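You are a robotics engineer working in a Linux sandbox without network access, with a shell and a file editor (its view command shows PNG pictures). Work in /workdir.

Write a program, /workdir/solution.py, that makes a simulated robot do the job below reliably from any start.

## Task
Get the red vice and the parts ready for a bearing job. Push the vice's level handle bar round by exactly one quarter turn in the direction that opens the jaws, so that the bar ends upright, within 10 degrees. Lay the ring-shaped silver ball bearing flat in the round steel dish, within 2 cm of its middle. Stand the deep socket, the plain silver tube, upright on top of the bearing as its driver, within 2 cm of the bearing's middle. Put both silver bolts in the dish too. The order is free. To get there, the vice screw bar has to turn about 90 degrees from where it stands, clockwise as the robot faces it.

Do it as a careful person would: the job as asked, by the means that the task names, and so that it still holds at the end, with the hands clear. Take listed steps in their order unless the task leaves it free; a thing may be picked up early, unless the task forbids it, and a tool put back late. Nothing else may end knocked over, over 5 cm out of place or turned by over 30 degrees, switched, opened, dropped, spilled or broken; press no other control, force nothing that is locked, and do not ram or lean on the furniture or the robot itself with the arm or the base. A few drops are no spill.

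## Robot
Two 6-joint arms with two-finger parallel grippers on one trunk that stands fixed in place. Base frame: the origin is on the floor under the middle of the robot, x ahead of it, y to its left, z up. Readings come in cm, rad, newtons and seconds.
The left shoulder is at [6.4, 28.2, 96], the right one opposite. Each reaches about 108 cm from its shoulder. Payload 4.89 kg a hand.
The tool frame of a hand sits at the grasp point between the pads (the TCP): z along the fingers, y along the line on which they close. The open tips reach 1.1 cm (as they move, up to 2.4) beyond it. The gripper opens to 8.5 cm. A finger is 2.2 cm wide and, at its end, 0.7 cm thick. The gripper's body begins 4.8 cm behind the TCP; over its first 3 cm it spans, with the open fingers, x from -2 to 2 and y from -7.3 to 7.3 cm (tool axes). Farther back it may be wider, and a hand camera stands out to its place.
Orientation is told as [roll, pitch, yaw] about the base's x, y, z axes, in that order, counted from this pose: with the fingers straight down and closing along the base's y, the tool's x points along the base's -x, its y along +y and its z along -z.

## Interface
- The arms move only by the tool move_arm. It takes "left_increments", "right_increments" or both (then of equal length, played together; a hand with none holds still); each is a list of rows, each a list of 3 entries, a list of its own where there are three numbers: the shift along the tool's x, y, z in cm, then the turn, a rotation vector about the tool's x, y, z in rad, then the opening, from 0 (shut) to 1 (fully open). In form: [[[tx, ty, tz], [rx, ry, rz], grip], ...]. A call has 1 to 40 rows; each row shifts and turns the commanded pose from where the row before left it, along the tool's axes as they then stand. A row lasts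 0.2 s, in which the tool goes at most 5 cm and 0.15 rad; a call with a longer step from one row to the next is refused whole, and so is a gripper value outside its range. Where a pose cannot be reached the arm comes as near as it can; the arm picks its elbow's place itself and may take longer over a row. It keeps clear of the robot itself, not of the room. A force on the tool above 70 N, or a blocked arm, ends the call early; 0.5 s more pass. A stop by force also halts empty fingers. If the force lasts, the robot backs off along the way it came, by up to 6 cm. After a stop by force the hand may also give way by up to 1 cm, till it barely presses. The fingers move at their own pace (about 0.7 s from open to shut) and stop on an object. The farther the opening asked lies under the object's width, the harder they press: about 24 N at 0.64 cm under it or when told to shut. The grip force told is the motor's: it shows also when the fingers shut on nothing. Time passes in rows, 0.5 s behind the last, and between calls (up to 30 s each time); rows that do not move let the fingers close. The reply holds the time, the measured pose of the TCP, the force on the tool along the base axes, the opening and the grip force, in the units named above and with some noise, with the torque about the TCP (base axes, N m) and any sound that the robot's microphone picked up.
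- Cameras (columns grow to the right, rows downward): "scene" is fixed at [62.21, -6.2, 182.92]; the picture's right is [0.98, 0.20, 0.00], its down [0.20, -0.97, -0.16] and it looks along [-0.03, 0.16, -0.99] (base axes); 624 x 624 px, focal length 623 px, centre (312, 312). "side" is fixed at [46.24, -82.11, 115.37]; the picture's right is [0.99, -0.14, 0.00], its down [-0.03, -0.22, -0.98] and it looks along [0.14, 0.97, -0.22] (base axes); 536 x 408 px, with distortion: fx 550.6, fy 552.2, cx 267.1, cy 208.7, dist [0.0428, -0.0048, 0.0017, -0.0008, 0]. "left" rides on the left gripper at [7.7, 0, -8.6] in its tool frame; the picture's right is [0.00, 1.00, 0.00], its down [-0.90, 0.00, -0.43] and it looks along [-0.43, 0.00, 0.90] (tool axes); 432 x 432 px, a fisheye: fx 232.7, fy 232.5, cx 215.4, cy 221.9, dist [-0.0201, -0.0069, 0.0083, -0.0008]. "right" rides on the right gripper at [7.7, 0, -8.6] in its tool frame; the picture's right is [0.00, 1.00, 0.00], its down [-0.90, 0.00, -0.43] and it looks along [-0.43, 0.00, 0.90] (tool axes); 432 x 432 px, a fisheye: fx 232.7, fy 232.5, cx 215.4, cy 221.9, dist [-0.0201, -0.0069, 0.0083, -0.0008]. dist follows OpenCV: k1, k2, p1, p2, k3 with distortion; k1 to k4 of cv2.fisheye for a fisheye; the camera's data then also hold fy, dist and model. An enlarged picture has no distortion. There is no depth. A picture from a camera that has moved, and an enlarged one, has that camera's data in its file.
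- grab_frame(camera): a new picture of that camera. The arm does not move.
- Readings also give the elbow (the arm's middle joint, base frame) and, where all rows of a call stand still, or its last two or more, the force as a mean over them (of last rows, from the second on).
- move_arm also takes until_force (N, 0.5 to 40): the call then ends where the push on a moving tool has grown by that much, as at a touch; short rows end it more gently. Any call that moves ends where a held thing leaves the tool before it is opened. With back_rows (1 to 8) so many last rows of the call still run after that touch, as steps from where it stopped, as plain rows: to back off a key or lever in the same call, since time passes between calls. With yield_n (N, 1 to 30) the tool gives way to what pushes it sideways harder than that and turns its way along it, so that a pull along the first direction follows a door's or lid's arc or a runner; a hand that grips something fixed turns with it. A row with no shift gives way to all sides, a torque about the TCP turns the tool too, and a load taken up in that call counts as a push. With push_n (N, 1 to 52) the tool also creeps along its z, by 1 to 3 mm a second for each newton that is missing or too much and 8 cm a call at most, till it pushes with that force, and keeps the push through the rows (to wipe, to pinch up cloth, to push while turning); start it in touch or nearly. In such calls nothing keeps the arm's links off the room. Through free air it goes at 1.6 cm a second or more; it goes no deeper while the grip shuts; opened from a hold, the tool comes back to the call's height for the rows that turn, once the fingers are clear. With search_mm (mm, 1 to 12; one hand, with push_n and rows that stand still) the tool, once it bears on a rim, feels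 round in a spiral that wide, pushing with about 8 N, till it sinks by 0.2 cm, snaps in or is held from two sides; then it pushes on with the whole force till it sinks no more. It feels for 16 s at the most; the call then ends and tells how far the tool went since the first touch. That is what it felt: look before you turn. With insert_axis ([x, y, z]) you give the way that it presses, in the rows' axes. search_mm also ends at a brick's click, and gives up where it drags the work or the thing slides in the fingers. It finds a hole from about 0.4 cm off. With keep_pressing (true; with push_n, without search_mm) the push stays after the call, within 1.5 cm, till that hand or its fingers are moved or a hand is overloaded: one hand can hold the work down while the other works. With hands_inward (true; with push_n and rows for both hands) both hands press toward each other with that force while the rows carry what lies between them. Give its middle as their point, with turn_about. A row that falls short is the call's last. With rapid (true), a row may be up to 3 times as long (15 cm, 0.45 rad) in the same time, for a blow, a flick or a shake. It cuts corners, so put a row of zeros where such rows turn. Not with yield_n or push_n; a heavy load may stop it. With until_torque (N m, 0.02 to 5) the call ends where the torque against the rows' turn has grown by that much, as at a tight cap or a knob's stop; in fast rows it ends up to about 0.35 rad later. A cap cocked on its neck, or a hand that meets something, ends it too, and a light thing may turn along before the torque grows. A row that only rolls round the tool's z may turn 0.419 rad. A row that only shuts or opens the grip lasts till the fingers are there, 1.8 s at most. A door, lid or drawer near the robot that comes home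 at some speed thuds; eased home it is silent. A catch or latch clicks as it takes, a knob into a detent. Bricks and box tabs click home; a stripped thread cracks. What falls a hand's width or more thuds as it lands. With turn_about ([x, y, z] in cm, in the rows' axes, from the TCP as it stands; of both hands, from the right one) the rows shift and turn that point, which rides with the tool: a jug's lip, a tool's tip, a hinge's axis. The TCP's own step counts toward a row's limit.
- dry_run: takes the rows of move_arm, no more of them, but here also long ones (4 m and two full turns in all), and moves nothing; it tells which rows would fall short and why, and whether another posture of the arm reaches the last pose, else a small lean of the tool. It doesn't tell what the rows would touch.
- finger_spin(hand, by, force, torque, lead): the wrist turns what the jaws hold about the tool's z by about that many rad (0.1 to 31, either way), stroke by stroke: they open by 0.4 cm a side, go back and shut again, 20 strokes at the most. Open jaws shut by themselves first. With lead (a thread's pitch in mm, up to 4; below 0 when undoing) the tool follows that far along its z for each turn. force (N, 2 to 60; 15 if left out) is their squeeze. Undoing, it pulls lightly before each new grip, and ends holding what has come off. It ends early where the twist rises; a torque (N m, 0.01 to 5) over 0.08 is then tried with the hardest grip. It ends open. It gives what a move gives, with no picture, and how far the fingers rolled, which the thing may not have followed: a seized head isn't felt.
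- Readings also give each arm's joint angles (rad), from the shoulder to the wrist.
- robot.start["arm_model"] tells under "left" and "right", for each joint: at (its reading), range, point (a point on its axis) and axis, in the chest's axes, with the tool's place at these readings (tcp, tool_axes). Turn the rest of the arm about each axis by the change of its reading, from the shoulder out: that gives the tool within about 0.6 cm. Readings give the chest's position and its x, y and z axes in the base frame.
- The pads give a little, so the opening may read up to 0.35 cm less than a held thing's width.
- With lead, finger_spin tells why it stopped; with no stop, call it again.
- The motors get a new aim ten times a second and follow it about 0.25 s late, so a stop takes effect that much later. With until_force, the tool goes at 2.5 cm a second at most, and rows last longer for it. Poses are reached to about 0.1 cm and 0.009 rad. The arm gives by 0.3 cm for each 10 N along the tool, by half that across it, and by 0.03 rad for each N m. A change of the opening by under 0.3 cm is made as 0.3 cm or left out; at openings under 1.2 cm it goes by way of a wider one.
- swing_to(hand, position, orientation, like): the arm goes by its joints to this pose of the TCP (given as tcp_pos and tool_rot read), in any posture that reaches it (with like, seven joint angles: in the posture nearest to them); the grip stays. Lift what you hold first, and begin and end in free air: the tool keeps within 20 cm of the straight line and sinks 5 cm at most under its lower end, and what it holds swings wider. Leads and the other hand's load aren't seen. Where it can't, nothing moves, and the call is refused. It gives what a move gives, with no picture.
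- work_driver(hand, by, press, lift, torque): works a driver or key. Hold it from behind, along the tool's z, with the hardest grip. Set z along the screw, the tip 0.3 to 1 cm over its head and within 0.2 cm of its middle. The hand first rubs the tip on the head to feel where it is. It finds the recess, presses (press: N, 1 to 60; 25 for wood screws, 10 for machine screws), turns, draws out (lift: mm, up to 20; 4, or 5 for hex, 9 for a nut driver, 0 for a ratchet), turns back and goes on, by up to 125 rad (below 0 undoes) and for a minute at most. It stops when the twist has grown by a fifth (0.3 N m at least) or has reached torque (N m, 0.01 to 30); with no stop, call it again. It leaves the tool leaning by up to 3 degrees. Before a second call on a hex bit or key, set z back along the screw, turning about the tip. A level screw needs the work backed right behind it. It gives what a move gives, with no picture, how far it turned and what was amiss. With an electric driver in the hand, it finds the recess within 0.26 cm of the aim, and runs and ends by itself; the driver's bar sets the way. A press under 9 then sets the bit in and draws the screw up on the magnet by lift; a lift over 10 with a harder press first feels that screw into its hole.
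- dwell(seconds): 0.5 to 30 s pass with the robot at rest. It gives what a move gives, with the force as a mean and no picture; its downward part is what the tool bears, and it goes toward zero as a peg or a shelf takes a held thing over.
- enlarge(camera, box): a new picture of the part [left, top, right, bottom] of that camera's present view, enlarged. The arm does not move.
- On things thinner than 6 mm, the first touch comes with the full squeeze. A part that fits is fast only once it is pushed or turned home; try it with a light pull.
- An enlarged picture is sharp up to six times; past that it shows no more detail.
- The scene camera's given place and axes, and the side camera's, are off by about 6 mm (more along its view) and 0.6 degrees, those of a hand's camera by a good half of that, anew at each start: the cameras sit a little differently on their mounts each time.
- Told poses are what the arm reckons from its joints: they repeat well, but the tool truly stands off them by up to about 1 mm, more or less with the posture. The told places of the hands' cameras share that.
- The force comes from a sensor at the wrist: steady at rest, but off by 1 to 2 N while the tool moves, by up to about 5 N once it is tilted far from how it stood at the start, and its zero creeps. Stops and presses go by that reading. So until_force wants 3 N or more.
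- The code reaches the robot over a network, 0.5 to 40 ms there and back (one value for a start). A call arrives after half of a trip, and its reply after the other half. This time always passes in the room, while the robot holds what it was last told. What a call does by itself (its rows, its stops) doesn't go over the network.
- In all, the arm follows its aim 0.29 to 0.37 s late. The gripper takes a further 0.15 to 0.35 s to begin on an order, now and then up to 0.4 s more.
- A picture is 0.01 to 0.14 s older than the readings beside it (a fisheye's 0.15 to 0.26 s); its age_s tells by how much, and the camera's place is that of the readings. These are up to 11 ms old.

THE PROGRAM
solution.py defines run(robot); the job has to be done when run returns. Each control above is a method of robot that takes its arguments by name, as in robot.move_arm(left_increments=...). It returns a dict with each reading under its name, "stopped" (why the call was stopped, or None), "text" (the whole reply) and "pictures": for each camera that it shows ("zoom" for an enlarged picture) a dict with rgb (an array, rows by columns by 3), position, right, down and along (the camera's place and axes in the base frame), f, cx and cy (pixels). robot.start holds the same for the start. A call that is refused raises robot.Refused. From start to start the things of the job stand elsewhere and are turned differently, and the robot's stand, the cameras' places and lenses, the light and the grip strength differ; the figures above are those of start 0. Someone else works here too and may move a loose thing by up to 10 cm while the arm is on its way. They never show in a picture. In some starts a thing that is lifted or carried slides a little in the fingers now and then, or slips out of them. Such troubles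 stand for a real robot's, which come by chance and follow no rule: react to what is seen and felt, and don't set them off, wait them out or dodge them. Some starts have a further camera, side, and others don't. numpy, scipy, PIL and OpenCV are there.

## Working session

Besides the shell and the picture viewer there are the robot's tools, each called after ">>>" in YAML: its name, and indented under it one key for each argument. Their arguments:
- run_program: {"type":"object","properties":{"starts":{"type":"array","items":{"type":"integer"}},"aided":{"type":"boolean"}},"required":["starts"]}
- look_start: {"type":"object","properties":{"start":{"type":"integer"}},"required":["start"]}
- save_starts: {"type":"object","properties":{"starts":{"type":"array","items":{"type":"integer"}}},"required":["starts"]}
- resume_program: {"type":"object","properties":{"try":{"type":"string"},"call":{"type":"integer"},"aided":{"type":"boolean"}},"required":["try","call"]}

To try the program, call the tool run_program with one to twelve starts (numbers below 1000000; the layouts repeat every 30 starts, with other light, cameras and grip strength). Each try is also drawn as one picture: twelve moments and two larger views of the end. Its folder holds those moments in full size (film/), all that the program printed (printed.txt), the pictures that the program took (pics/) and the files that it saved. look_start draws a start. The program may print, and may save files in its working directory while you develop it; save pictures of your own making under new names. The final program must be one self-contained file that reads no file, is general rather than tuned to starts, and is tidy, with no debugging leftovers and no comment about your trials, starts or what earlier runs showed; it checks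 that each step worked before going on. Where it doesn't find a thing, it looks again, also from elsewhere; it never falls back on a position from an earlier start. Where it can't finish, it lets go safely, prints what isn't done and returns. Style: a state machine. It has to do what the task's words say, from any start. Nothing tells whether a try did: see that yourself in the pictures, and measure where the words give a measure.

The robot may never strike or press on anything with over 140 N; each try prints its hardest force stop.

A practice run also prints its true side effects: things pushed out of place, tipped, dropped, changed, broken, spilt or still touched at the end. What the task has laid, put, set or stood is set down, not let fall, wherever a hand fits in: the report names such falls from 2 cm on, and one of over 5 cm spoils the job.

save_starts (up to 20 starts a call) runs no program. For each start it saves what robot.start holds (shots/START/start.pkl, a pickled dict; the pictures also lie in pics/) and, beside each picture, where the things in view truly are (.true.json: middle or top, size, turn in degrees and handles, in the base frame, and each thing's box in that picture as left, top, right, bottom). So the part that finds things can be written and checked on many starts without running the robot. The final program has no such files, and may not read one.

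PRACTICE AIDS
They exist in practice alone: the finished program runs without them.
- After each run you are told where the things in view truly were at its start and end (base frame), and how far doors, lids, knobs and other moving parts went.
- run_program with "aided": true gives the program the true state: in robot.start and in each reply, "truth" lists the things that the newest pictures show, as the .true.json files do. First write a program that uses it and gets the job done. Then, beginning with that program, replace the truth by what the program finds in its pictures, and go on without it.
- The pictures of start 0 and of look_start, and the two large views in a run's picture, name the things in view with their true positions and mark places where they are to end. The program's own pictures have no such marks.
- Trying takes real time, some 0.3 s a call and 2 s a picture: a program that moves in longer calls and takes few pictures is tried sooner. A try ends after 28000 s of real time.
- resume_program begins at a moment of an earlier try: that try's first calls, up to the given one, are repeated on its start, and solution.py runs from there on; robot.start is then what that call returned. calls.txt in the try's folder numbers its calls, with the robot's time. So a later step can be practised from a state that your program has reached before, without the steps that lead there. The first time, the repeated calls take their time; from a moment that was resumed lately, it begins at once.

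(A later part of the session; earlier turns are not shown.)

```bash
cd /workdir && ls runs | tail -20 && wc -l src/*.py && cat src/00_head.py src/10_camera.py src/30_world.py
```

```text
027_start82
027_start83
028_start112
028_start33
029_start112
029_start113
029_start126
029_start135
030_start150
030_start151
030_start152
030_start153
030_start154
030_start155
030_start156
030_start157
030_start158
030_start159
030_start160
030_start161
  110 src/00_head.py
  123 src/10_camera.py
  396 src/30_world.py
  331 src/40_plan.py
  379 src/50_eyes.py
  498 src/60_job.py
 1837 total
"""Get the vice and the parts ready for a bearing job.

A state machine (class Job) finds the vice, calibrates the cameras on the bench's grain behind it,
pushes the vice's bar round and then moves one part at a time, looking at the whole bench again
after each, until the pictures show the job done.

Units are cm, rad and N. A pose is [x, y, z, roll, pitch, yaw] of a TCP in the base frame.
"""
from collections import Counter
from dataclasses import dataclass, field, replace
from enum import Enum, auto
from functools import lru_cache
from itertools import product

import cv2
import numpy as np
from scipy import ndimage
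from scipy.optimize import least_squares
from scipy.spatial import KDTree
from scipy.spatial.transform import Rotation

# Sizes of the things of the job.
BEARING_RADIUS, BEARING_HEIGHT = 2.0, 1.2
SOCKET_RADIUS, SOCKET_LENGTH = 1.25, 6.0
BOLT_LENGTH, SHANK_RADIUS, HEAD_RADIUS, HEAD_LENGTH, BOLT_AXIS_HEIGHT = 5.8, 0.5, 0.98, 0.7, 0.85
DISH_RADIUS, DISH_HEIGHT, DISH_FOOT_RADIUS, DISH_FLOOR_RADIUS, DISH_FLOOR_HEIGHT = 7.6, 4.2, 6.9, 6.3, 1.4
BAR_HALF_LENGTH, BAR_RADIUS, BAR_HEIGHT, HUB_RADIUS = 7.6, 0.45, 4.6, 1.3
# The vice as blocks from the middle of its bar: (from, to) along the screw, half width, top above the bench.
VICE_BLOCKS = [(6.5, 19.3, 7.6, 1.6), (15.0, 17.6, 7.3, 2.4), (10.0, 19.8, 4.1, 7.4), (4.4, 10.0, 7.4, 11.7),
               (1.7, 12.5, 4.1, 11.7), (-1.4, 1.7, 1.4, 13.0)]
# Bands across the vice: (from, to) along the screw, height above the bench, and whether they are red.
VICE_PAINT = [(-4.0, 0.0, 1.6, False), (4.6, 5.8, 11.7, True), (6.6, 7.8, 11.7, False), (8.6, 9.8, 11.7, True),
              (14.0, 18.0, 1.6, True)]
CLUTTER_HEIGHTS = (9.5, 14.5)  # least and most that is assumed of other small things
GRINDER_HEIGHT, TALLEST = 22.5, 43.0  # of the green grinder, and of any other bulky thing, such as the scale
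USUAL_BENCH = 80.0  # height that is assumed until it has been measured
WANTED = {"bolt": 2, "bearing": 1, "socket": 1}

FULL_OPENING = 8.5
WIDEST_ANGLE = 1.05  # off its axis that a camera is used
UP = np.array([0.0, 0.0, 1.0])


# ---------------------------------------------------------------------------------------------
# Geometry

def axes_of(poses):
    """The tool's x, y and z axes (columns) at one pose or many."""
    angles = np.asarray(poses, float)[..., 3:]
    return Rotation.from_euler("xyz", angles).as_matrix() @ np.diag([-1.0, 1.0, -1.0])


def level(heading):
    """The level unit vector(s) with this heading."""
    return np.stack([np.cos(heading), np.sin(heading), np.zeros_like(heading, float)], -1)


def heading_of(vector):
    return np.arctan2(vector[..., 1], vector[..., 0])


def wrapped(angle):
    return (angle + np.pi) % (2 * np.pi) - np.pi


def apart(a, b):
    """Distance in the plane of the bench."""
    return np.linalg.norm(np.asarray(a)[..., :2] - np.asarray(b)[..., :2], axis=-1)


def moved(pose, shift):
    return np.asarray(pose, float) + np.r_[shift, 0, 0, 0]


def combinations(*choices):
    """Every combination of the choices, as one array for each."""
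    return np.array(list(product(*choices)), float).T


def unit(vector):
    return vector / (np.linalg.norm(vector) + 1e-9)


def ring(centre, axis, radius, towards=None, spread=np.pi):
    """A circle as rows [point, tangent], or its arc that spreads so far to either side of a direction."""
    first = np.linalg.svd(axis[None])[2][1] if towards is None else unit(towards - (towards @ axis) * axis)
    second = np.cross(axis, first)
    turn = np.linspace(-spread, spread, 4 + int(20 * spread * radius))[:, None]
    return np.c_[centre + radius * (np.cos(turn) * first + np.sin(turn) * second),
                 np.cos(turn) * second - np.sin(turn) * first]


def line(start, end):
    """A straight line as rows [point, tangent]."""
    points = np.linspace(start, end, 2 + int(10 * np.linalg.norm(end - start)))
    return np.c_[points, np.tile(unit(end - start), (len(points), 1))]


def flanks(start, end, radius, eye):
    """The two straight edges of a cylinder's outline."""
    side = radius * unit(np.cross(end - start, eye - start))
    return np.r_[line(start + side, end + side), line(start - side, end - side)]


def rims(start, end, radius, eye):
    """What the eye sees of the circles at a cylinder's ends."""
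    axis = unit(end - start)
    spreads = [np.pi if facing > 0 else np.pi / 2 for facing in ((start - eye) @ axis, (eye - end) @ axis)]
    return np.concatenate([ring(centre, axis, radius, eye - centre, spread)
                           for centre, spread in zip((start, end), spreads)])


# ---------------------------------------------------------------------------------------------
# Cameras

class View:
    """A picture and its camera. The fix (shift, rotation vector) corrects the camera's told place."""

    def __init__(self, picture, fix=np.zeros(6), blind=None):
        self.picture, self.rgb = picture, picture["rgb"]
        self.usable = np.pad(np.ones(np.subtract(self.rgb.shape[:2], 4), bool), 2)
        if blind is not None:
            self.usable &= ~blind
        told = np.array([picture["right"], picture["down"], picture["along"]], float)
        self.position = picture["position"] + fix[:3] @ told
        self.axes = Rotation.from_rotvec(fix[3:]).as_matrix().T @ told

    def pixels(self, points):
        """Column and row of each point; far outside the picture if it is not in front of the camera."""
        picture = self.picture
        x, y, z = np.moveaxis((points - self.position) @ self.axes.T, -1, 0)
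        off_axis = np.arctan2(np.hypot(x, y), z)
        if picture.get("model") == "fisheye":
            scale = off_axis * np.polyval([*picture["dist"][::-1], 1], off_axis ** 2) / (np.hypot(x, y) + 1e-9)
        else:
            scale = 1 / np.maximum(z, 1e-3)
        pixels = np.stack([picture["f"] * scale * x + picture["cx"],
                           picture.get("fy", picture["f"]) * scale * y + picture["cy"]], -1) - 0.5
        return np.where(off_axis[..., None] < WIDEST_ANGLE, pixels, -1e4)

    def shows(self, points, mask=True):
        """Which points are in the picture, and within the mask if there is one."""
        pixels = np.clip(np.round(self.pixels(points)).astype(int), 0, np.array(self.usable.shape[::-1]) - 1)
        return (self.usable & mask)[pixels[..., 1], pixels[..., 0]]

    def sharpness(self, point):
        """Pixels to a cm at this point."""
        return self.picture["f"] / np.linalg.norm(point - self.position)

    def on_plane(self, points, origin, normal=UP):
        """Where the rays through the points meet a plane."""
        rays = points - self.position
        return self.position + rays * (((origin - self.position) @ normal) / (rays @ normal))[..., None]

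    def colours(self, points, scale):
        """The picture at a grid of points, smoothed to suit that many points to a cm."""
        blur = 0.4 * self.sharpness(points.mean((0, 1))) / scale
        image = self.rgb.astype(np.float32)
        if blur > 0.5:
            image = cv2.GaussianBlur(image, (0, 0), blur)
        return cv2.remap(image, self.pixels(points).astype(np.float32), None, cv2.INTER_LINEAR,
                         borderMode=cv2.BORDER_REPLICATE)


def grid_round(centre, half, scale, plane=np.eye(3)):
    """A grid of points round the centre; its columns go along the plane's first axis, its rows along the second."""
    columns, rows = np.round(np.broadcast_to(half, 2) * scale)
    steps = np.stack(np.meshgrid(np.arange(-columns, columns + 1), np.arange(-rows, rows + 1)), -1)
    return centre + steps @ plane[:2] / scale


def grain_features(view, centre, half, plane):
    """Marks in the bench's grain: their places, their rays in the camera's axes and their descriptors."""
    scale = 8
    grid = grid_round(centre, half, scale, plane)
    grey = np.log(view.colours(grid, 2 * scale).sum(2) + 10)
    grain = cv2.GaussianBlur(grey, (0, 0), 1) - cv2.GaussianBlur(grey, (0, 0), 12)
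    grain = np.clip(128 + 500 * grain, 0, 255).astype(np.uint8)
    sift = cv2.SIFT_create(contrastThreshold=0.02)
    found = sift.detect(grain, cv2.erode(view.shows(grid).astype(np.uint8), np.ones((9, 9))))
    marks, descriptors = sift.compute(grain, [cv2.KeyPoint(*mark.pt, mark.size, 0, mark.response, mark.octave)
                                              for mark in {mark.pt: mark for mark in found}.values()])
    places = grid[0, 0] + (np.reshape([mark.pt for mark in marks], (-1, 2)) - 0.25) @ plane[:2] / scale
    return places, (places - view.position) @ view.axes.T, descriptors


class Calibration:
    """The cameras' fixes and the bench's height that make pictures from many places agree on its grain."""
    CAMERAS = ("left", "right", "scene")
    SPREAD = np.repeat([0.3, 0.005, 0.3, 0.005, 0.6, 0.01], 3)  # of the fixes

    def __init__(self, shots, centre, half, plane):
        self.shots, self.pairs = shots, []
        self.values = np.r_[np.zeros(18), centre[2]]
        features = [grain_features(View(picture), centre, half, plane) for _, picture in shots]
        for i, j in zip(*np.triu_indices(len(shots), 1)):
            (places, rays, marks), (other_places, other_rays, other_marks) = features[i], features[j]
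            if shots[i][0] == shots[j][0] == "scene" or min(len(places), len(other_places)) < 5:
                continue
            matches = [(a.queryIdx, a.trainIdx) for a, b in cv2.BFMatcher().knnMatch(marks, other_marks, 2)
                       if a.distance < 0.7 * b.distance and apart(places[a.queryIdx], other_places[a.trainIdx]) < 6]
            if matches:
                first, second = np.transpose(matches)
                self.pairs.append((i, j, rays[first], other_rays[second]))

    @property
    def height(self):
        return self.values[18]

    def fix(self, camera):
        return self.values[6 * self.CAMERAS.index(camera):][:6]

    def places(self, values):
        """Where each mark lies according to the first and to the second picture that shows it."""
        views = [View(picture, values[6 * self.CAMERAS.index(camera):][:6]) for camera, picture in self.shots]
        return np.concatenate([[views[k].on_plane(views[k].position + rays @ views[k].axes, values[18] * UP)[:, :2]
                                for k, rays in ((i, first), (j, second))] for i, j, first, second in self.pairs], 1)

    def solve(self, height=None):
        """Fit the fixes, and the height unless it is given. Returns the marks on which the pictures agree."""
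        def residuals(values, weights):
            gaps = np.subtract(*self.places(values)) * weights[:, None]
            height_error = 0 if height is None else values[18] - height
            return np.r_[gaps.ravel() / 0.2, values[:18] / self.SPREAD, 500 * height_error]

        for tolerance in (2, 1, 0.5, 0.25, 0.12, 0.08, 0.08):
            weights = 1 / (1 + (apart(*self.places(self.values)) / tolerance) ** 2)
            fit = least_squares(residuals, self.values, args=[weights], x_scale=np.r_[self.SPREAD, 1], max_nfev=2)
            self.values = fit.x
        first, second = self.places(self.values)
        marks = first[apart(first, second) < 0.15]
        marks = marks[KDTree(marks).query_ball_point(marks, 3, return_length=True) > 5]
        return np.c_[marks, np.full(len(marks), self.height)]


# ---------------------------------------------------------------------------------------------
# What stands on the bench

def corner_distance(*excess):
    """Signed distance to a solid, from how far a point is outside it along each of its axes."""
    outside = np.sqrt(sum(np.maximum(e, 0) ** 2 for e in excess))
    return outside + np.minimum(np.maximum.reduce(excess), 0)


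@dataclass(eq=False)
class Part:
    """A loose part. Its axis points up if it stands, to the head if it is a bolt, and to the lower end if it leans."""
    kind: str
    centre: np.ndarray
    axis: np.ndarray
    score: float = 1.0
    covered: bool = False  # a bearing with the socket on it
    mouth_seen: bool = False  # a fallen socket whose axis is known to point to its open end
    lacks: str = ""  # what the light doesn't bring out on a bolt: its "thread" or its "sheen"

    @classmethod
    def resting(cls, kind, place, axis=UP):
        part = cls(kind, place, axis)
        return replace(part, centre=place + part.rest_height * UP)

    @property
    def lying(self):
        return bool(abs(self.axis[2]) < 0.7)

    @property
    def fallen(self):
        return self.kind == "socket" and self.lying

    @property
    def leaning(self):
        return self.lying and bool(abs(self.axis[2]) > 0.3)

    @property
    def looks(self):
        return "fallen" if self.fallen else self.kind

    @property
    def width(self):
        return 2 * {"bearing": BEARING_RADIUS, "socket": SOCKET_RADIUS, "bolt": SHANK_RADIUS}[self.kind]

    @property
    def length(self):
        return {"bearing": BEARING_HEIGHT, "socket": SOCKET_LENGTH, "bolt": BOLT_LENGTH}[self.kind]

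    @property
    def rest_height(self):
        """Height of its middle above what it rests on."""
        if self.kind == "bolt":
            return BOLT_AXIS_HEIGHT
        return (self.length * abs(self.axis[2]) + self.width * np.hypot(*self.axis[:2])) / 2

    def same_as(self, other):
        return self.looks == other.looks and apart(self.centre, other.centre) < 1.2

    def turned(self, angle):
        return replace(self, axis=Rotation.from_euler("z", angle).apply(self.axis))

    def cylinders(self):
        """Its shape: (middle along the axis, half length, radius) of each cylinder."""
        head = (BOLT_LENGTH - HEAD_LENGTH) / 2, HEAD_LENGTH / 2, HEAD_RADIUS
        return [(0, self.length / 2, self.width / 2)] + [head] * (self.kind == "bolt")

    def distance(self, points):
        offset = points - self.centre
        along = offset @ self.axis
        across = np.sqrt(np.maximum((offset ** 2).sum(-1) - along ** 2, 0))
        return np.minimum.reduce([corner_distance(abs(along - middle) - half, across - radius)
                                  for middle, half, radius in self.cylinders()])

    def surface(self):
        """Points spread over its surface."""
        first, second = np.linalg.svd(self.axis[None])[2][1:]
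        points = []
        for middle, half, radius in self.cylinders():
            along, turn = combinations(np.linspace(middle - half, middle + half, 2 + int(half)),
                                       np.linspace(0, 2 * np.pi, 4 + int(6 * radius), endpoint=False))
            points.append(np.outer(along, self.axis)
< truncated lines 346-352 >
... self.centre + half * axis
        if self.kind == "bearing":
            pairs = [(BEARING_RADIUS, 1.65)] + [(1.25, 0.85)] * (not self.covered)
            return [np.concatenate([ring(end, axis, radius) for radius in pair]) for pair in pairs], []
        if self.kind == "bolt":
            neck = end - HEAD_LENGTH * axis
            crest = ring(start, axis, SHANK_RADIUS, eye - self.centre, 0.8)
            thread = np.concatenate([crest + np.r_[shift, 0, 0, 0] for shift in np.linspace(0, neck - start, 30)])
            head = np.r_[rims(neck, end, 0.9, eye), flanks(neck, end, 0.9, eye)]
            if self.lacks == "sheen":
                return [*np.array_split(thread, 2), head, head], []
            shank = flanks(start, neck, SHANK_RADIUS, eye) if self.lacks == "thread" else thread
            return [shank, head], np.array_split(line(start, neck), 2)
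        if self.lying:
            ends = [ring(centre, axis, SOCKET_RADIUS, eye - centre, 1.3) for centre in (start, end)]
            return ends + np.array_split(flanks(start, end, SOCKET_RADIUS, eye), 2), []
        return [ring(end, axis, SOCKET_RADIUS), ring(end, axis, SOCKET_RADIUS - 0.3)], []


@dataclass(eq=False)
class Dish:
    centre: np.ndarray  # of its foot
    score: float = 1.0
    rim_only: bool = False

    def features(self, _eye):
        rim = ring(self.centre + DISH_HEIGHT * UP, UP, DISH_RADIUS - 0.05)
        floor = ring(self.centre + (DISH_FLOOR_HEIGHT - 0.15) * UP, UP, DISH_FLOOR_RADIUS + 0.15)
        return np.array_split(rim, 3) if self.rim_only else [rim, floor], []


@dataclass(eq=False)
class Vice:
    centre: np.ndarray  # of the bar
    heading: float  # of the screw, away from the robot
    angle: float = 0.0  # of the bar, clockwise from level
    score: float = 1.0

    @property
    def axes(self):
        """The directions along the screw, to the left of it and up."""
        return np.array([level(self.heading), level(self.heading + np.pi / 2), UP])

    def local(self, points):
        """Coordinates along the screw and to the left of it, and the height above the bench."""
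        return np.moveaxis((points - self.centre) @ self.axes.T + BAR_HEIGHT * UP, -1, 0)

    def point(self, along, left, height=0.0):
        return self.centre + np.array([along, left, height - BAR_HEIGHT]) @ self.axes

    def distance(self, points):
        along, left, height = self.local(points)
        return np.minimum.reduce([
            corner_distance(abs(along - (near + far) / 2) - (far - near) / 2, abs(left) - half, height - top)
            for near, far, half, top in VICE_BLOCKS])

    def bar_point(self, angle, left, up=0.0):
        """A point that turns with the bar: left and up from the hub while the bar is level."""
        across = left * np.cos(angle) - up * np.sin(angle)
        height = left * np.sin(angle) + up * np.cos(angle)
        return self.centre + np.stack([across, height], -1) @ self.axes[1:]

    def features(self, eye):
        screw = HUB_RADIUS * level(self.heading)
        hub = self.centre - screw, self.centre + screw, HUB_RADIUS, eye
        rods = [flanks(*self.bar_point(self.angle, side * np.array([1.8, BAR_HALF_LENGTH - 0.8])), BAR_RADIUS, eye)
                for side in (-1, 1)]
        ends = self.bar_point(self.angle, BAR_HALF_LENGTH * np.array([-1, 1]))
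        knobs = [ring(end, unit(eye - end), 0.6) for end in ends]
        return rods + [np.concatenate([flanks(*hub), rims(*hub), *knobs])], []


@dataclass(eq=False)
class Clutter:
    """Distances to everything else that stands tall on the bench, on a 1 cm grid."""
    corner: np.ndarray
    axes: np.ndarray
    distances: np.ndarray

    def distance(self, points):
        cells = (points - self.corner) @ self.axes.T
        within = ndimage.map_coordinates(self.distances, np.moveaxis(cells, -1, 0), order=1, mode="nearest")
        outside = np.maximum(-cells, cells - self.distances.shape + 1)
        return corner_distance(within, *np.moveaxis(outside, -1, 0))


@dataclass(eq=False)
class World:
    """What is known of the bench and the things on it."""
    bench: float = USUAL_BENCH  # height of its top
    outline: np.ndarray = field(default_factory=lambda: np.zeros((0, 2)))  # polygon within which it is known to be
    vice: Vice = None
    clutter: Clutter = None
    dish: np.ndarray = None  # the middle of its foot
    parts: list = field(default_factory=list)

    def of_kind(self, kind):
        return [part for part in self.parts if part.kind == kind]

    def first(self, kind):
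        return next(iter(self.of_kind(kind)), None)

    def missing(self):
        return [kind for kind, count in WANTED.items() if len(self.of_kind(kind)) < count]

    def in_dish(self, point):
        return self.dish is not None and apart(point, self.dish) < DISH_FLOOR_RADIUS

    def ground(self, point):
        """The place on the bench, or on the dish's floor, under a point."""
        return np.r_[point[:2], self.bench + DISH_FLOOR_HEIGHT * self.in_dish(point)]

    def move_dish(self, dish):
        """Put the dish at a new place, with what is in it. Returns the shift."""
        shift = dish - self.dish
        for part in self.parts:
            part.centre = part.centre + shift * self.in_dish(part.centre)
        self.dish = dish
        return shift

    def extend_outline(self, points):
        self.outline = cv2.convexHull(np.float32(np.r_[self.outline, points[:, :2]]))[:, 0]

    def inside_edge(self, point):
        return cv2.pointPolygonTest(self.outline, (float(point[0]), float(point[1])), True)

    def dish_distance(self, points):
        radius, height = apart(points, self.dish), points[..., 2] - self.bench
        slope = np.arctan2(DISH_RADIUS - 0.2 - DISH_FLOOR_RADIUS, DISH_HEIGHT - DISH_FLOOR_HEIGHT)
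        inner = (DISH_FLOOR_RADIUS - radius) * np.cos(slope) + (height - DISH_FLOOR_HEIGHT) * np.sin(slope)
        outer = radius - np.interp(height, [DISH_FLOOR_HEIGHT / 2, DISH_HEIGHT - 1], [DISH_FOOT_RADIUS, DISH_RADIUS])
        return np.maximum(inner, corner_distance(outer, height - DISH_HEIGHT))

    def distance(self, points):
        """Distance to the nearest thing on the bench. Each counts as solid down to the bench."""
        gaps = np.full(points.shape[:-1], 50.0)
        for thing in [self.vice, self.clutter] + self.parts:
            if thing is not None:
                gaps = np.minimum(gaps, thing.distance(points))
        return gaps if self.dish is None else np.minimum(gaps, self.dish_distance(points))


# ---------------------------------------------------------------------------------------------
# The gripper and the arms

def tip_reach(opening):
    """How far the fingertips stand beyond the TCP."""
    return np.sqrt(5.75 ** 2 - (opening / 2 - 0.55) ** 2) - 3.3


def tip_drop(axes, opening):
    """How far the lowest corner of the fingertips hangs under the point midway between them."""
    return 1.1 * abs(axes[..., 2, 0]) + (opening / 2 + 0.7) * abs(axes[..., 2, 1])


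@lru_cache
def gripper_shape(opening):
    """Balls [x, y, z, radius] in the tool frame that cover the gripper; on the fingers they are points."""
    half, tip = opening / 2, tip_reach(opening)
    knuckle, elbow = (half + 3.2, tip - 4.1, 1.4), (6.7, -6.0 - 0.3 * opening, 1.4)
    outlines = [  # corners (y, z, half width in x), spacing, points across, radius
        ([(half, tip, 1.1), (half + 0.7, tip, 1.1), (half + 1.25, tip - 0.75, 1.1), knuckle], 0.5, 5, 0.0),
        ([(half, tip - 0.9, 1.1), (half, tip - 3.5, 1.1)], 1.0, 2, 0.0),
        ([(half + 0.6, tip - 4.0, 1.5), (1.3, -7.4, 1.5)], 1.2, 2, 0.6),
        ([knuckle, elbow], 1.0, 3, 0.2)]
    balls = []
    for corners, spacing, across, radius in outlines:
        for a, b in zip(corners, corners[1:]):
            for y, z, x in np.linspace(a, b, 2 + int(np.linalg.norm(np.subtract(a, b)) / spacing)):
                balls += [(share * x, side * y, z, radius) for share in np.linspace(-1, 1, across) for side in (-1, 1)]
    balls += [(x, y, -5.4, 0.8) for x in (-1.2, 1.2) for y in (-1.5, 0, 1.5)]  # palm
    balls += [(3.2 * np.cos(a), 3.2 * np.sin(a), -9.9, 1.0) for a in np.arange(12) * np.pi / 6]  # body
    balls += [(0, 0, z, 4.5) for z in (-13, -16, -19)]
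    balls += [(-4.5, y, z, 1.2) for y in (-1.7, 0, 1.7) for z in (-8.3, -10.5)]  # connector box
    balls += [(8.2, 0, -9.6, 2.4), (5.3, 0, -11.4, 1.3)]  # camera
    return np.unique(np.round(balls, 3), axis=0)


def path(stations, step):
    """Poses through the stations, a row apart."""
    poses = [stations[0]]
    for station in stations[1:]:
        change = station - poses[-1]
        count = max(1.0, np.linalg.norm(change[:3]) / step, abs(change[3:]).sum() / 0.13)
        poses += list(np.linspace(poses[-1], station, int(np.ceil(count)) + 1)[1:])
    return np.array(poses)


class Link:
    """The robot and its latest readings."""

    def __init__(self, robot):
        self.robot, self.reading = robot, robot.start

    def move(self, **arguments):
        self.reading = self.robot.move_arm(**arguments)
        return self.reading["stopped"]


class Arm:
    UPPER, FORE, OFFSET, WRIST, HAND = 42.5, 39.2, 13.3, 10.0, 24.2  # link lengths
    LINK_RADIUS, FORE_BULK = 5.0, 1.6  # of the balls that cover the links, and what the forearm needs more underneath
    STRETCH = 81.4  # farthest from shoulder to wrist with the elbow still a little bent

    def __init__(self, link, name):
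        self.link, self.name, self.side = link, name, 1 if name == "left" else -1
        start = link.robot.start
        self.base = np.add(start["chest position"], start["arm_model"][name]["point"][0])
        self.park, self.grip = self.overhead(), 1.0

    def overhead(self, swing=0.0, out=44.0):
        """A pose above everything on the bench: so far out from the arm's base, swung so far to its own side."""
        heading = self.side * swing
        return np.r_[(self.base + out * level(heading))[:2], USUAL_BENCH + TALLEST + 3, 0, 0, heading]

    @property
    def width(self):
        return self.link.reading[self.name + "_width"]

    @property
    def pose(self):
        """The measured pose, its yaw counted through the turn of the last joint."""
        reading = self.link.reading
        pose = np.r_[reading[self.name + "_tcp_pos"], reading[self.name + "_tool_rot"]]
        joints = reading[self.name + "_joint angles"]
        yaw = self.side * (joints[6] - joints[0])
        pose[5] = yaw + wrapped(pose[5] - yaw)
        return pose

    @property
    def parked(self):
        return np.allclose(self.pose, self.park, atol=0.5)

    def unwound(self, poses):
        """The poses with each yaw counted within half a turn of the arm's own heading."""
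        poses = np.array(poses, float)
        ahead = heading_of(poses[..., :3] - self.base) + 0.15 * self.side
        poses[..., 5] = ahead + wrapped(poses[..., 5] - ahead)
        return poses

    def posture(self, poses, spare=0.0):
        """For each pose: whether the arm reaches it with so much to spare, and balls that cover its links there."""
        axes = axes_of(poses)
        tool = axes[:, :, 2]
        outer = poses[:, :3] - self.HAND * tool
        heading = heading_of(outer - self.base) + self.side * np.arcsin(
            np.minimum(self.OFFSET / apart(outer, self.base), 1))
        ahead, normal = level(heading), level(heading + np.pi / 2)
        link = np.cross(tool, normal)
        link /= np.linalg.norm(link, axis=1, keepdims=True)
        inner = outer - self.WRIST * link
        end = inner + self.side * self.OFFSET * normal
        out, up = ((end - self.base) * ahead).sum(1), end[:, 2] - self.base[2]
        stretch = np.hypot(out, up)
        rise = np.arctan2(up, out) + np.arccos(np.clip(
            (stretch ** 2 + self.UPPER ** 2 - self.FORE ** 2) / (2 * stretch * self.UPPER), -1, 1))
        elbow = self.base + self.UPPER * (np.cos(rise)[:, None] * ahead + np.sin(rise)[:, None] * UP)
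        twist = np.arctan2((link * axes[:, :, 1]).sum(1), -(link * axes[:, :, 0]).sum(1))
        reached = ((stretch < self.STRETCH - spare) & (stretch > 25) & (self.side * outer[:, 1] > -24)
                   & (abs(twist) < 2.8) & (abs(poses[:, 5] - heading) < 2.9))
        balls = [outer, outer + 4 * tool, (outer + inner) / 2, inner, inner - 2.5 * link, (inner + end) / 2,
                 end + 2.5 * self.side * normal]
        balls += [end + share * (elbow - end) - self.FORE_BULK * UP for share in np.linspace(0, 1, 11)]
        inward = -self.side * self.OFFSET * normal
        balls += [elbow + share * inward - self.FORE_BULK * UP for share in (0.5, 1, 1.3)]
        balls += [elbow + inward + share * (self.base - elbow) for share in (0.2, 0.4, 0.6)]
        return reached, np.stack(balls, 1)

    def clearance(self, world, poses, opening, load=None):
        """Least gap between the things on the bench and the arm, its gripper and the load (points in
        the tool frame) at each pose; minus infinity where the arm doesn't reach."""
        reached, links = self.posture(poses)
        result = np.full(len(poses), -np.inf)
        shape = gripper_shape(opening)
        if load is not None:
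            shape = np.r_[shape, np.c_[load, np.zeros(len(load))]]
        radii = np.r_[shape[:, 3], np.full(links.shape[1], self.LINK_RADIUS)]
        for batch in np.array_split(np.flatnonzero(reached), 1 + reached.sum() // 200):
            if len(batch):
                hand = poses[batch, None, :3] + shape[:, :3] @ axes_of(poses[batch]).transpose(0, 2, 1)
                points = np.concatenate([hand, links[batch]], 1)
                gaps = world.distance(points)
                gaps = np.where(radii > 0, np.minimum(gaps, points[..., 2] - world.bench), gaps)
                result[batch] = (gaps - radii).min(1)
        return result

    def move(self, *goals, step=4.0, touch=None):
        """Go through the goals and come to rest. With touch (N), stop where the tool meets that force.
        Returns why the move stopped early, or None."""
        poses = path([self.pose, *goals], step)
        axes = axes_of(poses)
        rows = [[(axes[i].T @ (poses[i + 1, :3] - poses[i, :3])).tolist(),
                 Rotation.from_matrix(axes[i].T @ axes[i + 1]).as_rotvec().tolist(), self.grip]
                for i in range(len(poses) - 1)]
        rows += [[[0, 0, 0], [0, 0, 0], self.grip]] * 2
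        options = {"until_force": touch} if touch else {}
        for first in range(0, len(rows), 40):
            stopped = self.link.move(**{self.name + "_increments": rows[first:first + 40]}, **options)
            if stopped:
                return stopped
        short = abs(self.pose - poses[-1])
        return "fell short" if short[:3].max() > 0.7 or short[3:].max() > 0.08 else None

    def open_to(self, opening):
        self.grip = min(1.0, opening / FULL_OPENING)
        self.link.move(**{self.name + "_increments": [[[0, 0, 0], [0, 0, 0], self.grip]] * 4})
```

```bash
cd /workdir && cat src/40_plan.py
```

```text
# ---------------------------------------------------------------------------------------------
# Planning grasps, set-downs and the ways between them

TIP_GAP = 0.2  # left under the fingertips where they take a low part
SOCKET_GRIP_HEIGHT = 2.2  # of the fingertips above the foot of a standing socket
RELEASE_PLAY = 0.8  # by how much the fingers open to let go
HOVER = 7.0  # the hand looks from this far above a grasp or a set-down
CARRY_HEIGHT = 3.6  # of a held part above where it is taken or set down
ALL_ROUND = np.arange(24) * np.pi / 12  # the headings that are tried


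class Style(Enum):
    """How a part is taken."""
    ACROSS = auto()  # by its sides, to be set down as it stood
    STAND_UP = auto()  # a fallen socket by its sides, to be turned upright
    ENDWISE = auto()  # a lying part by its ends, where there is no room beside it


def crowding(clearance):
    """The cost of a small clearance."""
    return np.where(clearance > 0.05, 1 / np.clip(clearance, 0.05, 2.0) - 0.5, np.inf)


@dataclass(eq=False)
class Hold:
    """A part in the fingers."""
    part: Part  # in the tool frame
    roll: float  # of the tool when the part is to be set down
    pitch: float

    @classmethod
    def taken(cls, part, pose, style):
        axes = axes_of(pose)
        held = replace(part, centre=(part.centre - pose[:3]) @ axes, axis=part.axis @ axes)
        return cls(held, pose[3], pose[4] + (style is Style.STAND_UP) * np.pi / 2)

    @property
    def width(self):
        """How far the part keeps the fingers apart."""
        return self.part.length if abs(self.part.axis[1]) > 0.7 else self.part.width

    @property
    def down(self):
        """The way down in the tool frame when the part is to be set down."""
        return -UP @ axes_of([0, 0, 0, self.roll, self.pitch, 0])

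    @property
    def slack(self):
        """How far a socket can slide down without leaving the fingers. The flat parts would drop out at once."""
        tips = np.array([0, 0, tip_reach(self.width)])
        return ((tips - self.part.surface()) @ self.down).max() if self.part.kind == "socket" else 0.0

    def load(self):
        """Points in the tool frame that cover the part, also if it has slid."""
        return np.concatenate([self.part.surface() + slide * self.down for slide in {0.0, 0.85 * self.slack}])

    def lifted(self, pose):
        """The pose raised to the height at which the part is carried."""
        return moved(pose, max(CARRY_HEIGHT, self.slack + 0.8) * UP)

    def part_at(self, pose):
        axes = axes_of(pose)
        return replace(self.part, centre=pose[:3] + axes @ self.part.centre, axis=axes @ self.part.axis)

    def poses(self, places, yaws, rolls=None):
        """The poses that rest the part on these places, or the fingertips if they would get there first."""
        poses = np.zeros((len(yaws), 6))
        poses[:, 3], poses[:, 4], poses[:, 5] = self.roll if rolls is None else rolls, self.pitch, yaws
        axes = axes_of(poses)
        poses[:, :3] = places + self.part_at(poses[0]).rest_height * UP - axes @ self.part.centre
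        tips = poses[:, 2] + axes[:, 2, 2] * tip_reach(self.width) - tip_drop(axes, self.width + RELEASE_PLAY)
        poses[:, 2] += np.maximum(places[:, 2] - tips, 0)
        return poses

    def yaw_for(self, heading):
        """The yaw of the tool at which a lying part has this heading."""
        return heading - heading_of(self.part_at(np.array([0, 0, 0, self.roll, self.pitch, 0])).axis)


@dataclass(eq=False)
class Move:
    """One part taken by one arm to the dish, or to a free place on the bench."""
    arm: Arm
    part: Part
    style: Style
    grasp: np.ndarray
    opening: float
    hold: Hold
    to_dish: bool
    place: np.ndarray
    cost: float
    replans: int = 0


@dataclass(eq=False)
class Planner:
    world: World
    arms: list
    failures: list = field(default_factory=list)  # poses at which a grasp or a set-down went wrong
    worked_out: dict = field(default_factory=dict)  # results that depend only on the dish's place and contents

    def without(self, *parts):
        """A planner for the bench as it would be without these parts."""
        return replace(self, world=replace(self.world, parts=[part for part in self.world.parts if part not in parts]))

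    def handiest_first(self):
        """The arms, first the nearest of those that have room to work in the dish."""
        key = tuple(self.world.dish)
        if key not in self.worked_out:
            empty = self.without(*self.world.parts)
            self.worked_out[key] = sorted(self.arms, key=lambda arm: (
                np.isinf(empty.bearing_ways(arm)[0]).all(), apart(arm.base, self.world.dish)))
        return self.worked_out[key]

    def dish_arm(self):
        return self.handiest_first()[0]

    def costs(self, arm, poses, opening, load=None):
        """The cost of working at each pose, coming straight down from above it."""
        cost = np.full(len(poses), np.inf)
        above = arm.posture(poses, 0.5)[0] & arm.posture(poses + [0, 0, HOVER, 0, 0, 0], 0.5)[0]
        if above.any():
            cost[above] = crowding(arm.clearance(self.world, poses[above], opening, load))
        for failure in self.failures:
            cost += 6 * ((apart(poses, failure) < 1.5) & (abs(wrapped(poses[:, 3:] - failure[3:])).max(1) < 0.2))
        return cost + 0.05 * wrapped(poses[:, 5] - heading_of(poses[:, :3] - arm.base)) ** 2

    def grasps(self, arm, part, style):
        """Ways to take a part, as (cost, pose, opening), the cheapest for each lean of the tool."""
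        pitches, ends = np.radians(np.arange(-35, 31, 5)), heading_of(np.array([part.axis, -part.axis]))
        width, lowest = part.width, part.centre[2] - part.rest_height + TIP_GAP  # lowest: of the fingertips
        if style is Style.STAND_UP:  # from its open end, which then comes up
            yaws = ends[1:] if part.mouth_seen else ends
            roll, pitch, yaw, off = combinations([0], np.radians([-45, -40, -35, -30]), yaws, [0])
        elif style is Style.ENDWISE:
            roll, pitch, yaw, off = combinations([0], pitches, ends + np.pi / 2, [0, -0.5, 0.5])
            width, lowest = part.length, part.centre[2] - 0.6 * (part.kind == "bolt")
        elif part.lying:
            roll, pitch, yaw, off = combinations(np.radians(np.arange(-12, 13, 4)), pitches, ends, [0, -0.7, -1.4])
            lowest = max(lowest, part.centre[2] - 0.7)
        else:
            roll, pitch, yaw, off = combinations([0], pitches, ALL_ROUND, [0])
        effort = 8 * pitch ** 2 * (style is not Style.STAND_UP) + 60 * roll ** 2 + abs(off)
        poses = np.c_[np.zeros((len(yaw), 3)), roll, pitch, yaw]
        axes = axes_of(poses)
        tool = axes[:, :, 2]
        points = part.centre + np.outer(off, np.cross(UP, part.axis) if style is Style.ENDWISE else part.axis)
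        points -= 0.9 * level(heading_of(tool)) * (style is Style.STAND_UP)
        best = {}
        for play, risk in ((1.7, 0), (0.9, 1.5)):
            tips = lowest + tip_drop(axes, width + play)
            if part.kind == "socket" and not part.lying:
                tips = part.centre[2] - part.rest_height + SOCKET_GRIP_HEIGHT
                points[:, 2] = tips + 1.3
            poses[:, :3] = points + tool * ((tips - points[:, 2]) / tool[:, 2] - tip_reach(width))[:, None]
            poses = arm.unwound(poses)
            costs = self.costs(arm, poses, width + play) + effort + risk
            for cost, pose in zip(costs, poses.copy()):
                lean = (pose[3], pose[4], part.lying and level(pose[5]) @ part.axis > 0)
                if cost < best.get(lean, [np.inf])[0]:
                    best[lean] = (cost, pose, width + play)
        return sorted(best.values(), key=lambda grasp: grasp[0])

    def bearing_ways(self, arm):
        """The cheapest ways to lay the bearing: their costs, and the points that it and the fingertips then take up."""
        bearing = Part.resting("bearing", self.world.ground(self.world.dish))
        pitch, yaw = combinations(np.radians(np.arange(-35, 36, 5)), ALL_ROUND)
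        poses, opening = np.c_[np.zeros((len(yaw), 4)), pitch, yaw], bearing.width + RELEASE_PLAY
        poses[:, :3] = bearing.centre - axes_of(poses)[:, :, 2] * (tip_reach(bearing.width) - 0.2)
        among_bolts = self.without(*self.world.of_kind("bearing"), *self.world.of_kind("socket"))
        costs = among_bolts.costs(arm, arm.unwound(poses), opening) + 8 * pitch ** 2
        count = len(ALL_ROUND)
        best = np.argmin(costs.reshape(-1, count), 0) * count + np.arange(count)  # the best pitch for each yaw
        tips = gripper_shape(opening)[gripper_shape(opening)[:, 2] > tip_reach(opening) - 2, :3]
        points = [np.r_[pose[:3] + tips @ axes_of(pose).T, bearing.surface()] for pose in poses[best]]
        return costs[best], np.array(points)

    def bolt_spots(self):
        """Places and headings for a bolt round the middle of the dish, and what laying the bearing would then cost."""
        world = self.world
        key = (*world.dish, tuple(part for part in world.parts if world.in_dish(part.centre)))
        if key not in self.worked_out:
            side, out, along, flip = combinations(ALL_ROUND, [2.8, 3.1, 3.5, 3.9, 4.3], [-0.8, 0, 0.8], [-1, 1])
            headings = side + flip * np.pi / 2
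            places = world.ground(world.dish) + out[:, None] * level(side) + along[:, None] * level(headings)
            costs, points = self.bearing_ways(self.dish_arm())
            gaps = [Part.resting("bolt", place, level(heading)).distance(points).min(1)
                    for place, heading in zip(places, headings)]
            costs = np.minimum((costs + crowding(np.array(gaps) - 0.1)).min(1), 30)
            keep = costs < costs.min() + 15
            self.worked_out[key] = places[keep], headings[keep], costs[keep] - costs.min()
        return self.worked_out[key]

    def bolt_places(self, hold):
        """Where the bolt leaves the bearing room; if need be with the tool rolled, or from a little above the floor."""
        places, headings, costs = self.bolt_spots()
        index, roll, lift = combinations(range(len(places)), np.radians(np.arange(-24, 25, 6)), [0, 0.6])
        index = index.astype(int)
        poses = hold.poses(places[index], hold.yaw_for(headings[index]), roll)
        poses[:, 2] += lift
        return poses, costs[index] + 6 * (roll - hold.roll) ** 2 + 8 * lift

    def bearing_places(self, hold):
        """In the middle of the dish, or a little off it if that gives the fingers room."""
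        yaw, off, towards = combinations(ALL_ROUND, [0, 0.4, 0.8], ALL_ROUND[::3])
        keep = (off > 0) | (towards == 0)
        places = self.world.dish + DISH_FLOOR_HEIGHT * UP + level(towards[keep]) * off[keep, None]
        return hold.poses(places, yaw[keep]), 3 * off[keep]

    def socket_places(self, hold):
        top = self.world.first("bearing").centre + BEARING_HEIGHT / 2 * UP
        return hold.poses(np.tile(top, (len(ALL_ROUND), 1)), ALL_ROUND), 0

    def free_places(self, arms, count, near):
        """Open places on the bench that these arms reach with ease, and their costs, the cheapest first."""
        world = self.world
        low, high = world.outline.min(0), world.outline.max(0)
        places = combinations(np.arange(low[0], high[0], 2), np.arange(low[1], high[1], 2), [world.bench]).T
        inside = np.array([world.inside_edge(place) for place in places])
        room = np.minimum.reduce([inside, world.distance(places + UP), world.clutter.distance(places + UP) - 4,
                                  apart(places, world.dish) - DISH_RADIUS])
        costs = 0.8 * np.maximum(9 - room, 0) + 0.03 * apart(places, near)
        for arm in arms:
            costs += 0.4 * np.maximum(apart(places, arm.base) - 86, 0) + np.maximum(-18 - arm.side * places[:, 1], 0)
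        order = [i for i in np.argsort(costs) if room[i] > 4][:count]
        return places[order], costs[order]

    def bench_places(self, arm, hold, near):
        """Where the arm that works in the dish can take the part on: a bolt along that arm, a fallen socket across it
        or, if its open end is known, with that towards it."""
        places, costs = self.free_places({arm, self.dish_arm()}, 25, near)
        if not len(places):
            return np.zeros((0, 6)), 0
        index, turn = combinations(range(len(places)), ALL_ROUND[::2])
        places, costs = places[index.astype(int)], costs[index.astype(int)]
        yaws = turn
        if hold.part_at(np.array([0, 0, 0, hold.roll, hold.pitch, 0])).lying:
            yaws = hold.yaw_for(heading_of(places - self.dish_arm().base) + turn)
            amiss = np.sin(turn) if hold.part.kind == "bolt" else np.cos(turn / 2 if hold.part.mouth_seen else turn)
            costs = costs + 2 * amiss ** 2
        return hold.poses(places, yaws), costs

    def set_down(self, arm, hold, to_dish, near, limit=np.inf):
        """The cheapest pose in which to set the held part down and its cost; None and the limit if none costs less."""
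        planner = self
        if not to_dish:
            poses, effort = self.bench_places(arm, hold, near)
        elif hold.part.kind == "socket":
            poses, effort = self.socket_places(hold)
            planner = self.without(*self.world.of_kind("bearing"))
        else:
            poses, effort = self.bolt_places(hold) if hold.part.kind == "bolt" else self.bearing_places(hold)
        poses, best = arm.unwound(poses), None
        effort = effort + 0.1 * abs(poses[:, 5] - near[5])
        for batch in np.array_split(np.argsort(effort), 1 + len(poses) // 300):
            if not len(batch) or effort[batch[0]] >= limit:
                break
            costs = planner.costs(arm, poses[batch], hold.width + RELEASE_PLAY, hold.part.surface()) + effort[batch]
            if costs.min() < limit:
                best, limit = poses[batch[np.argmin(costs)]], costs.min()
        return best, limit

    def best_move(self, arm, part, to_dish, style, limit):
        """The cheapest move of this kind, if it costs less than the limit."""
        best, others = None, self.without(part)
        for cost, grasp, opening in others.grasps(arm, part, style)[:30]:
            if cost + 0.5 >= limit:
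                break
            hold = Hold.taken(part, grasp, style)
            place, more = others.set_down(arm, hold, to_dish, grasp, limit - cost)
            if place is not None and others.route(arm, hold.lifted(grasp), hold.lifted(place), hold.width, hold.load()):
                limit = cost + more
                best = Move(arm, part, style, grasp, opening, hold, to_dish, place, limit)
        return best

    def cost_after(self, move):
        """The cost of going on from where a move leaves its part: into the dish, or upright if it has fallen."""
        part, least = move.hold.part_at(move.place), np.inf
        style = Style.STAND_UP if part.fallen else Style.ACROSS
        for arm in self.handiest_first():
            onward = self.without(move.part).best_move(arm, part, not part.fallen, style, least)
            least = onward.cost if onward else least
        return least

    def plan(self, part, to_dish):
        """The best next move for a part: onto the bench, or to the dish, be it by way of the bench."""
        if part.fallen:  # each way: straight into the dish or not, style, extra cost
            ways = [(False, Style.STAND_UP, 0)] * (not self.world.in_dish(part.centre))
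            ways += [(False, Style.ACROSS, 10)]
        else:
            ways = [(True, Style.ACROSS, 0)] * to_dish + [(False, Style.ACROSS, 3)]
        ways += [(False, Style.ENDWISE, 13)] * (part.lying and not part.leaning)
        best, limit = None, np.inf
        for (direct, style, extra), arm in product(ways, self.handiest_first()):
            move = self.best_move(arm, part, direct, style, limit - extra)
            if move:
                cost = move.cost + extra + (self.cost_after(move) if to_dish and not direct else 0)
                best, limit = (move, cost) if cost < limit else (best, limit)
        return best

    def route(self, arm, start, goal, opening, load=None):
        """Poses from the start to the goal, each raised no more than keeps it clear of things.
        A load stays over the bench. None if there is no safe way."""
        margin, step = (4.0, 3.5) if load is None else (1.3, 2.0)
        middle = (start + goal) / 2
        vias = [moved(middle, 12 * level(heading)) * [1, 1, 1, 0, 0, 1] for heading in np.arange(4) * np.pi / 2]
        best, least = None, np.inf
        for via in [middle] + [via for via in vias if load is None or self.world.inside_edge(via) > 5]:
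            cost = 0.25 * apart(via, middle)
            if cost >= least:
                continue
            way = path([start, via, goal], step)
            heights, gaps = way[:, 2].copy(), arm.clearance(self.world, way, opening, load)
            low = np.flatnonzero(gaps < margin)
            for _ in range(45):
                higher = arm.clearance(self.world, way[low] + [0, 0, 0.7, 0, 0, 0], opening, load)
                low, higher = low[np.isfinite(higher)], higher[np.isfinite(higher)]
                way[low, 2], gaps[low] = way[low, 2] + 0.7, higher
                low = low[higher < margin]
                if not len(low):
                    break
            eased = way.copy()
            eased[:, 2] = np.maximum(way[:, 2], ndimage.maximum_filter1d(way[:, 2] * (way[:, 2] > heights), 3))
            way = np.where(arm.posture(eased)[0][:, None], eased, way)
            worst = gaps[1:-1].min()
            cost += (way[:, 2] - heights).max() + 10 * max(margin - worst, 0)
            if worst > 0.3 and cost < least:
                best, least = [*way, goal], cost
        return best
```

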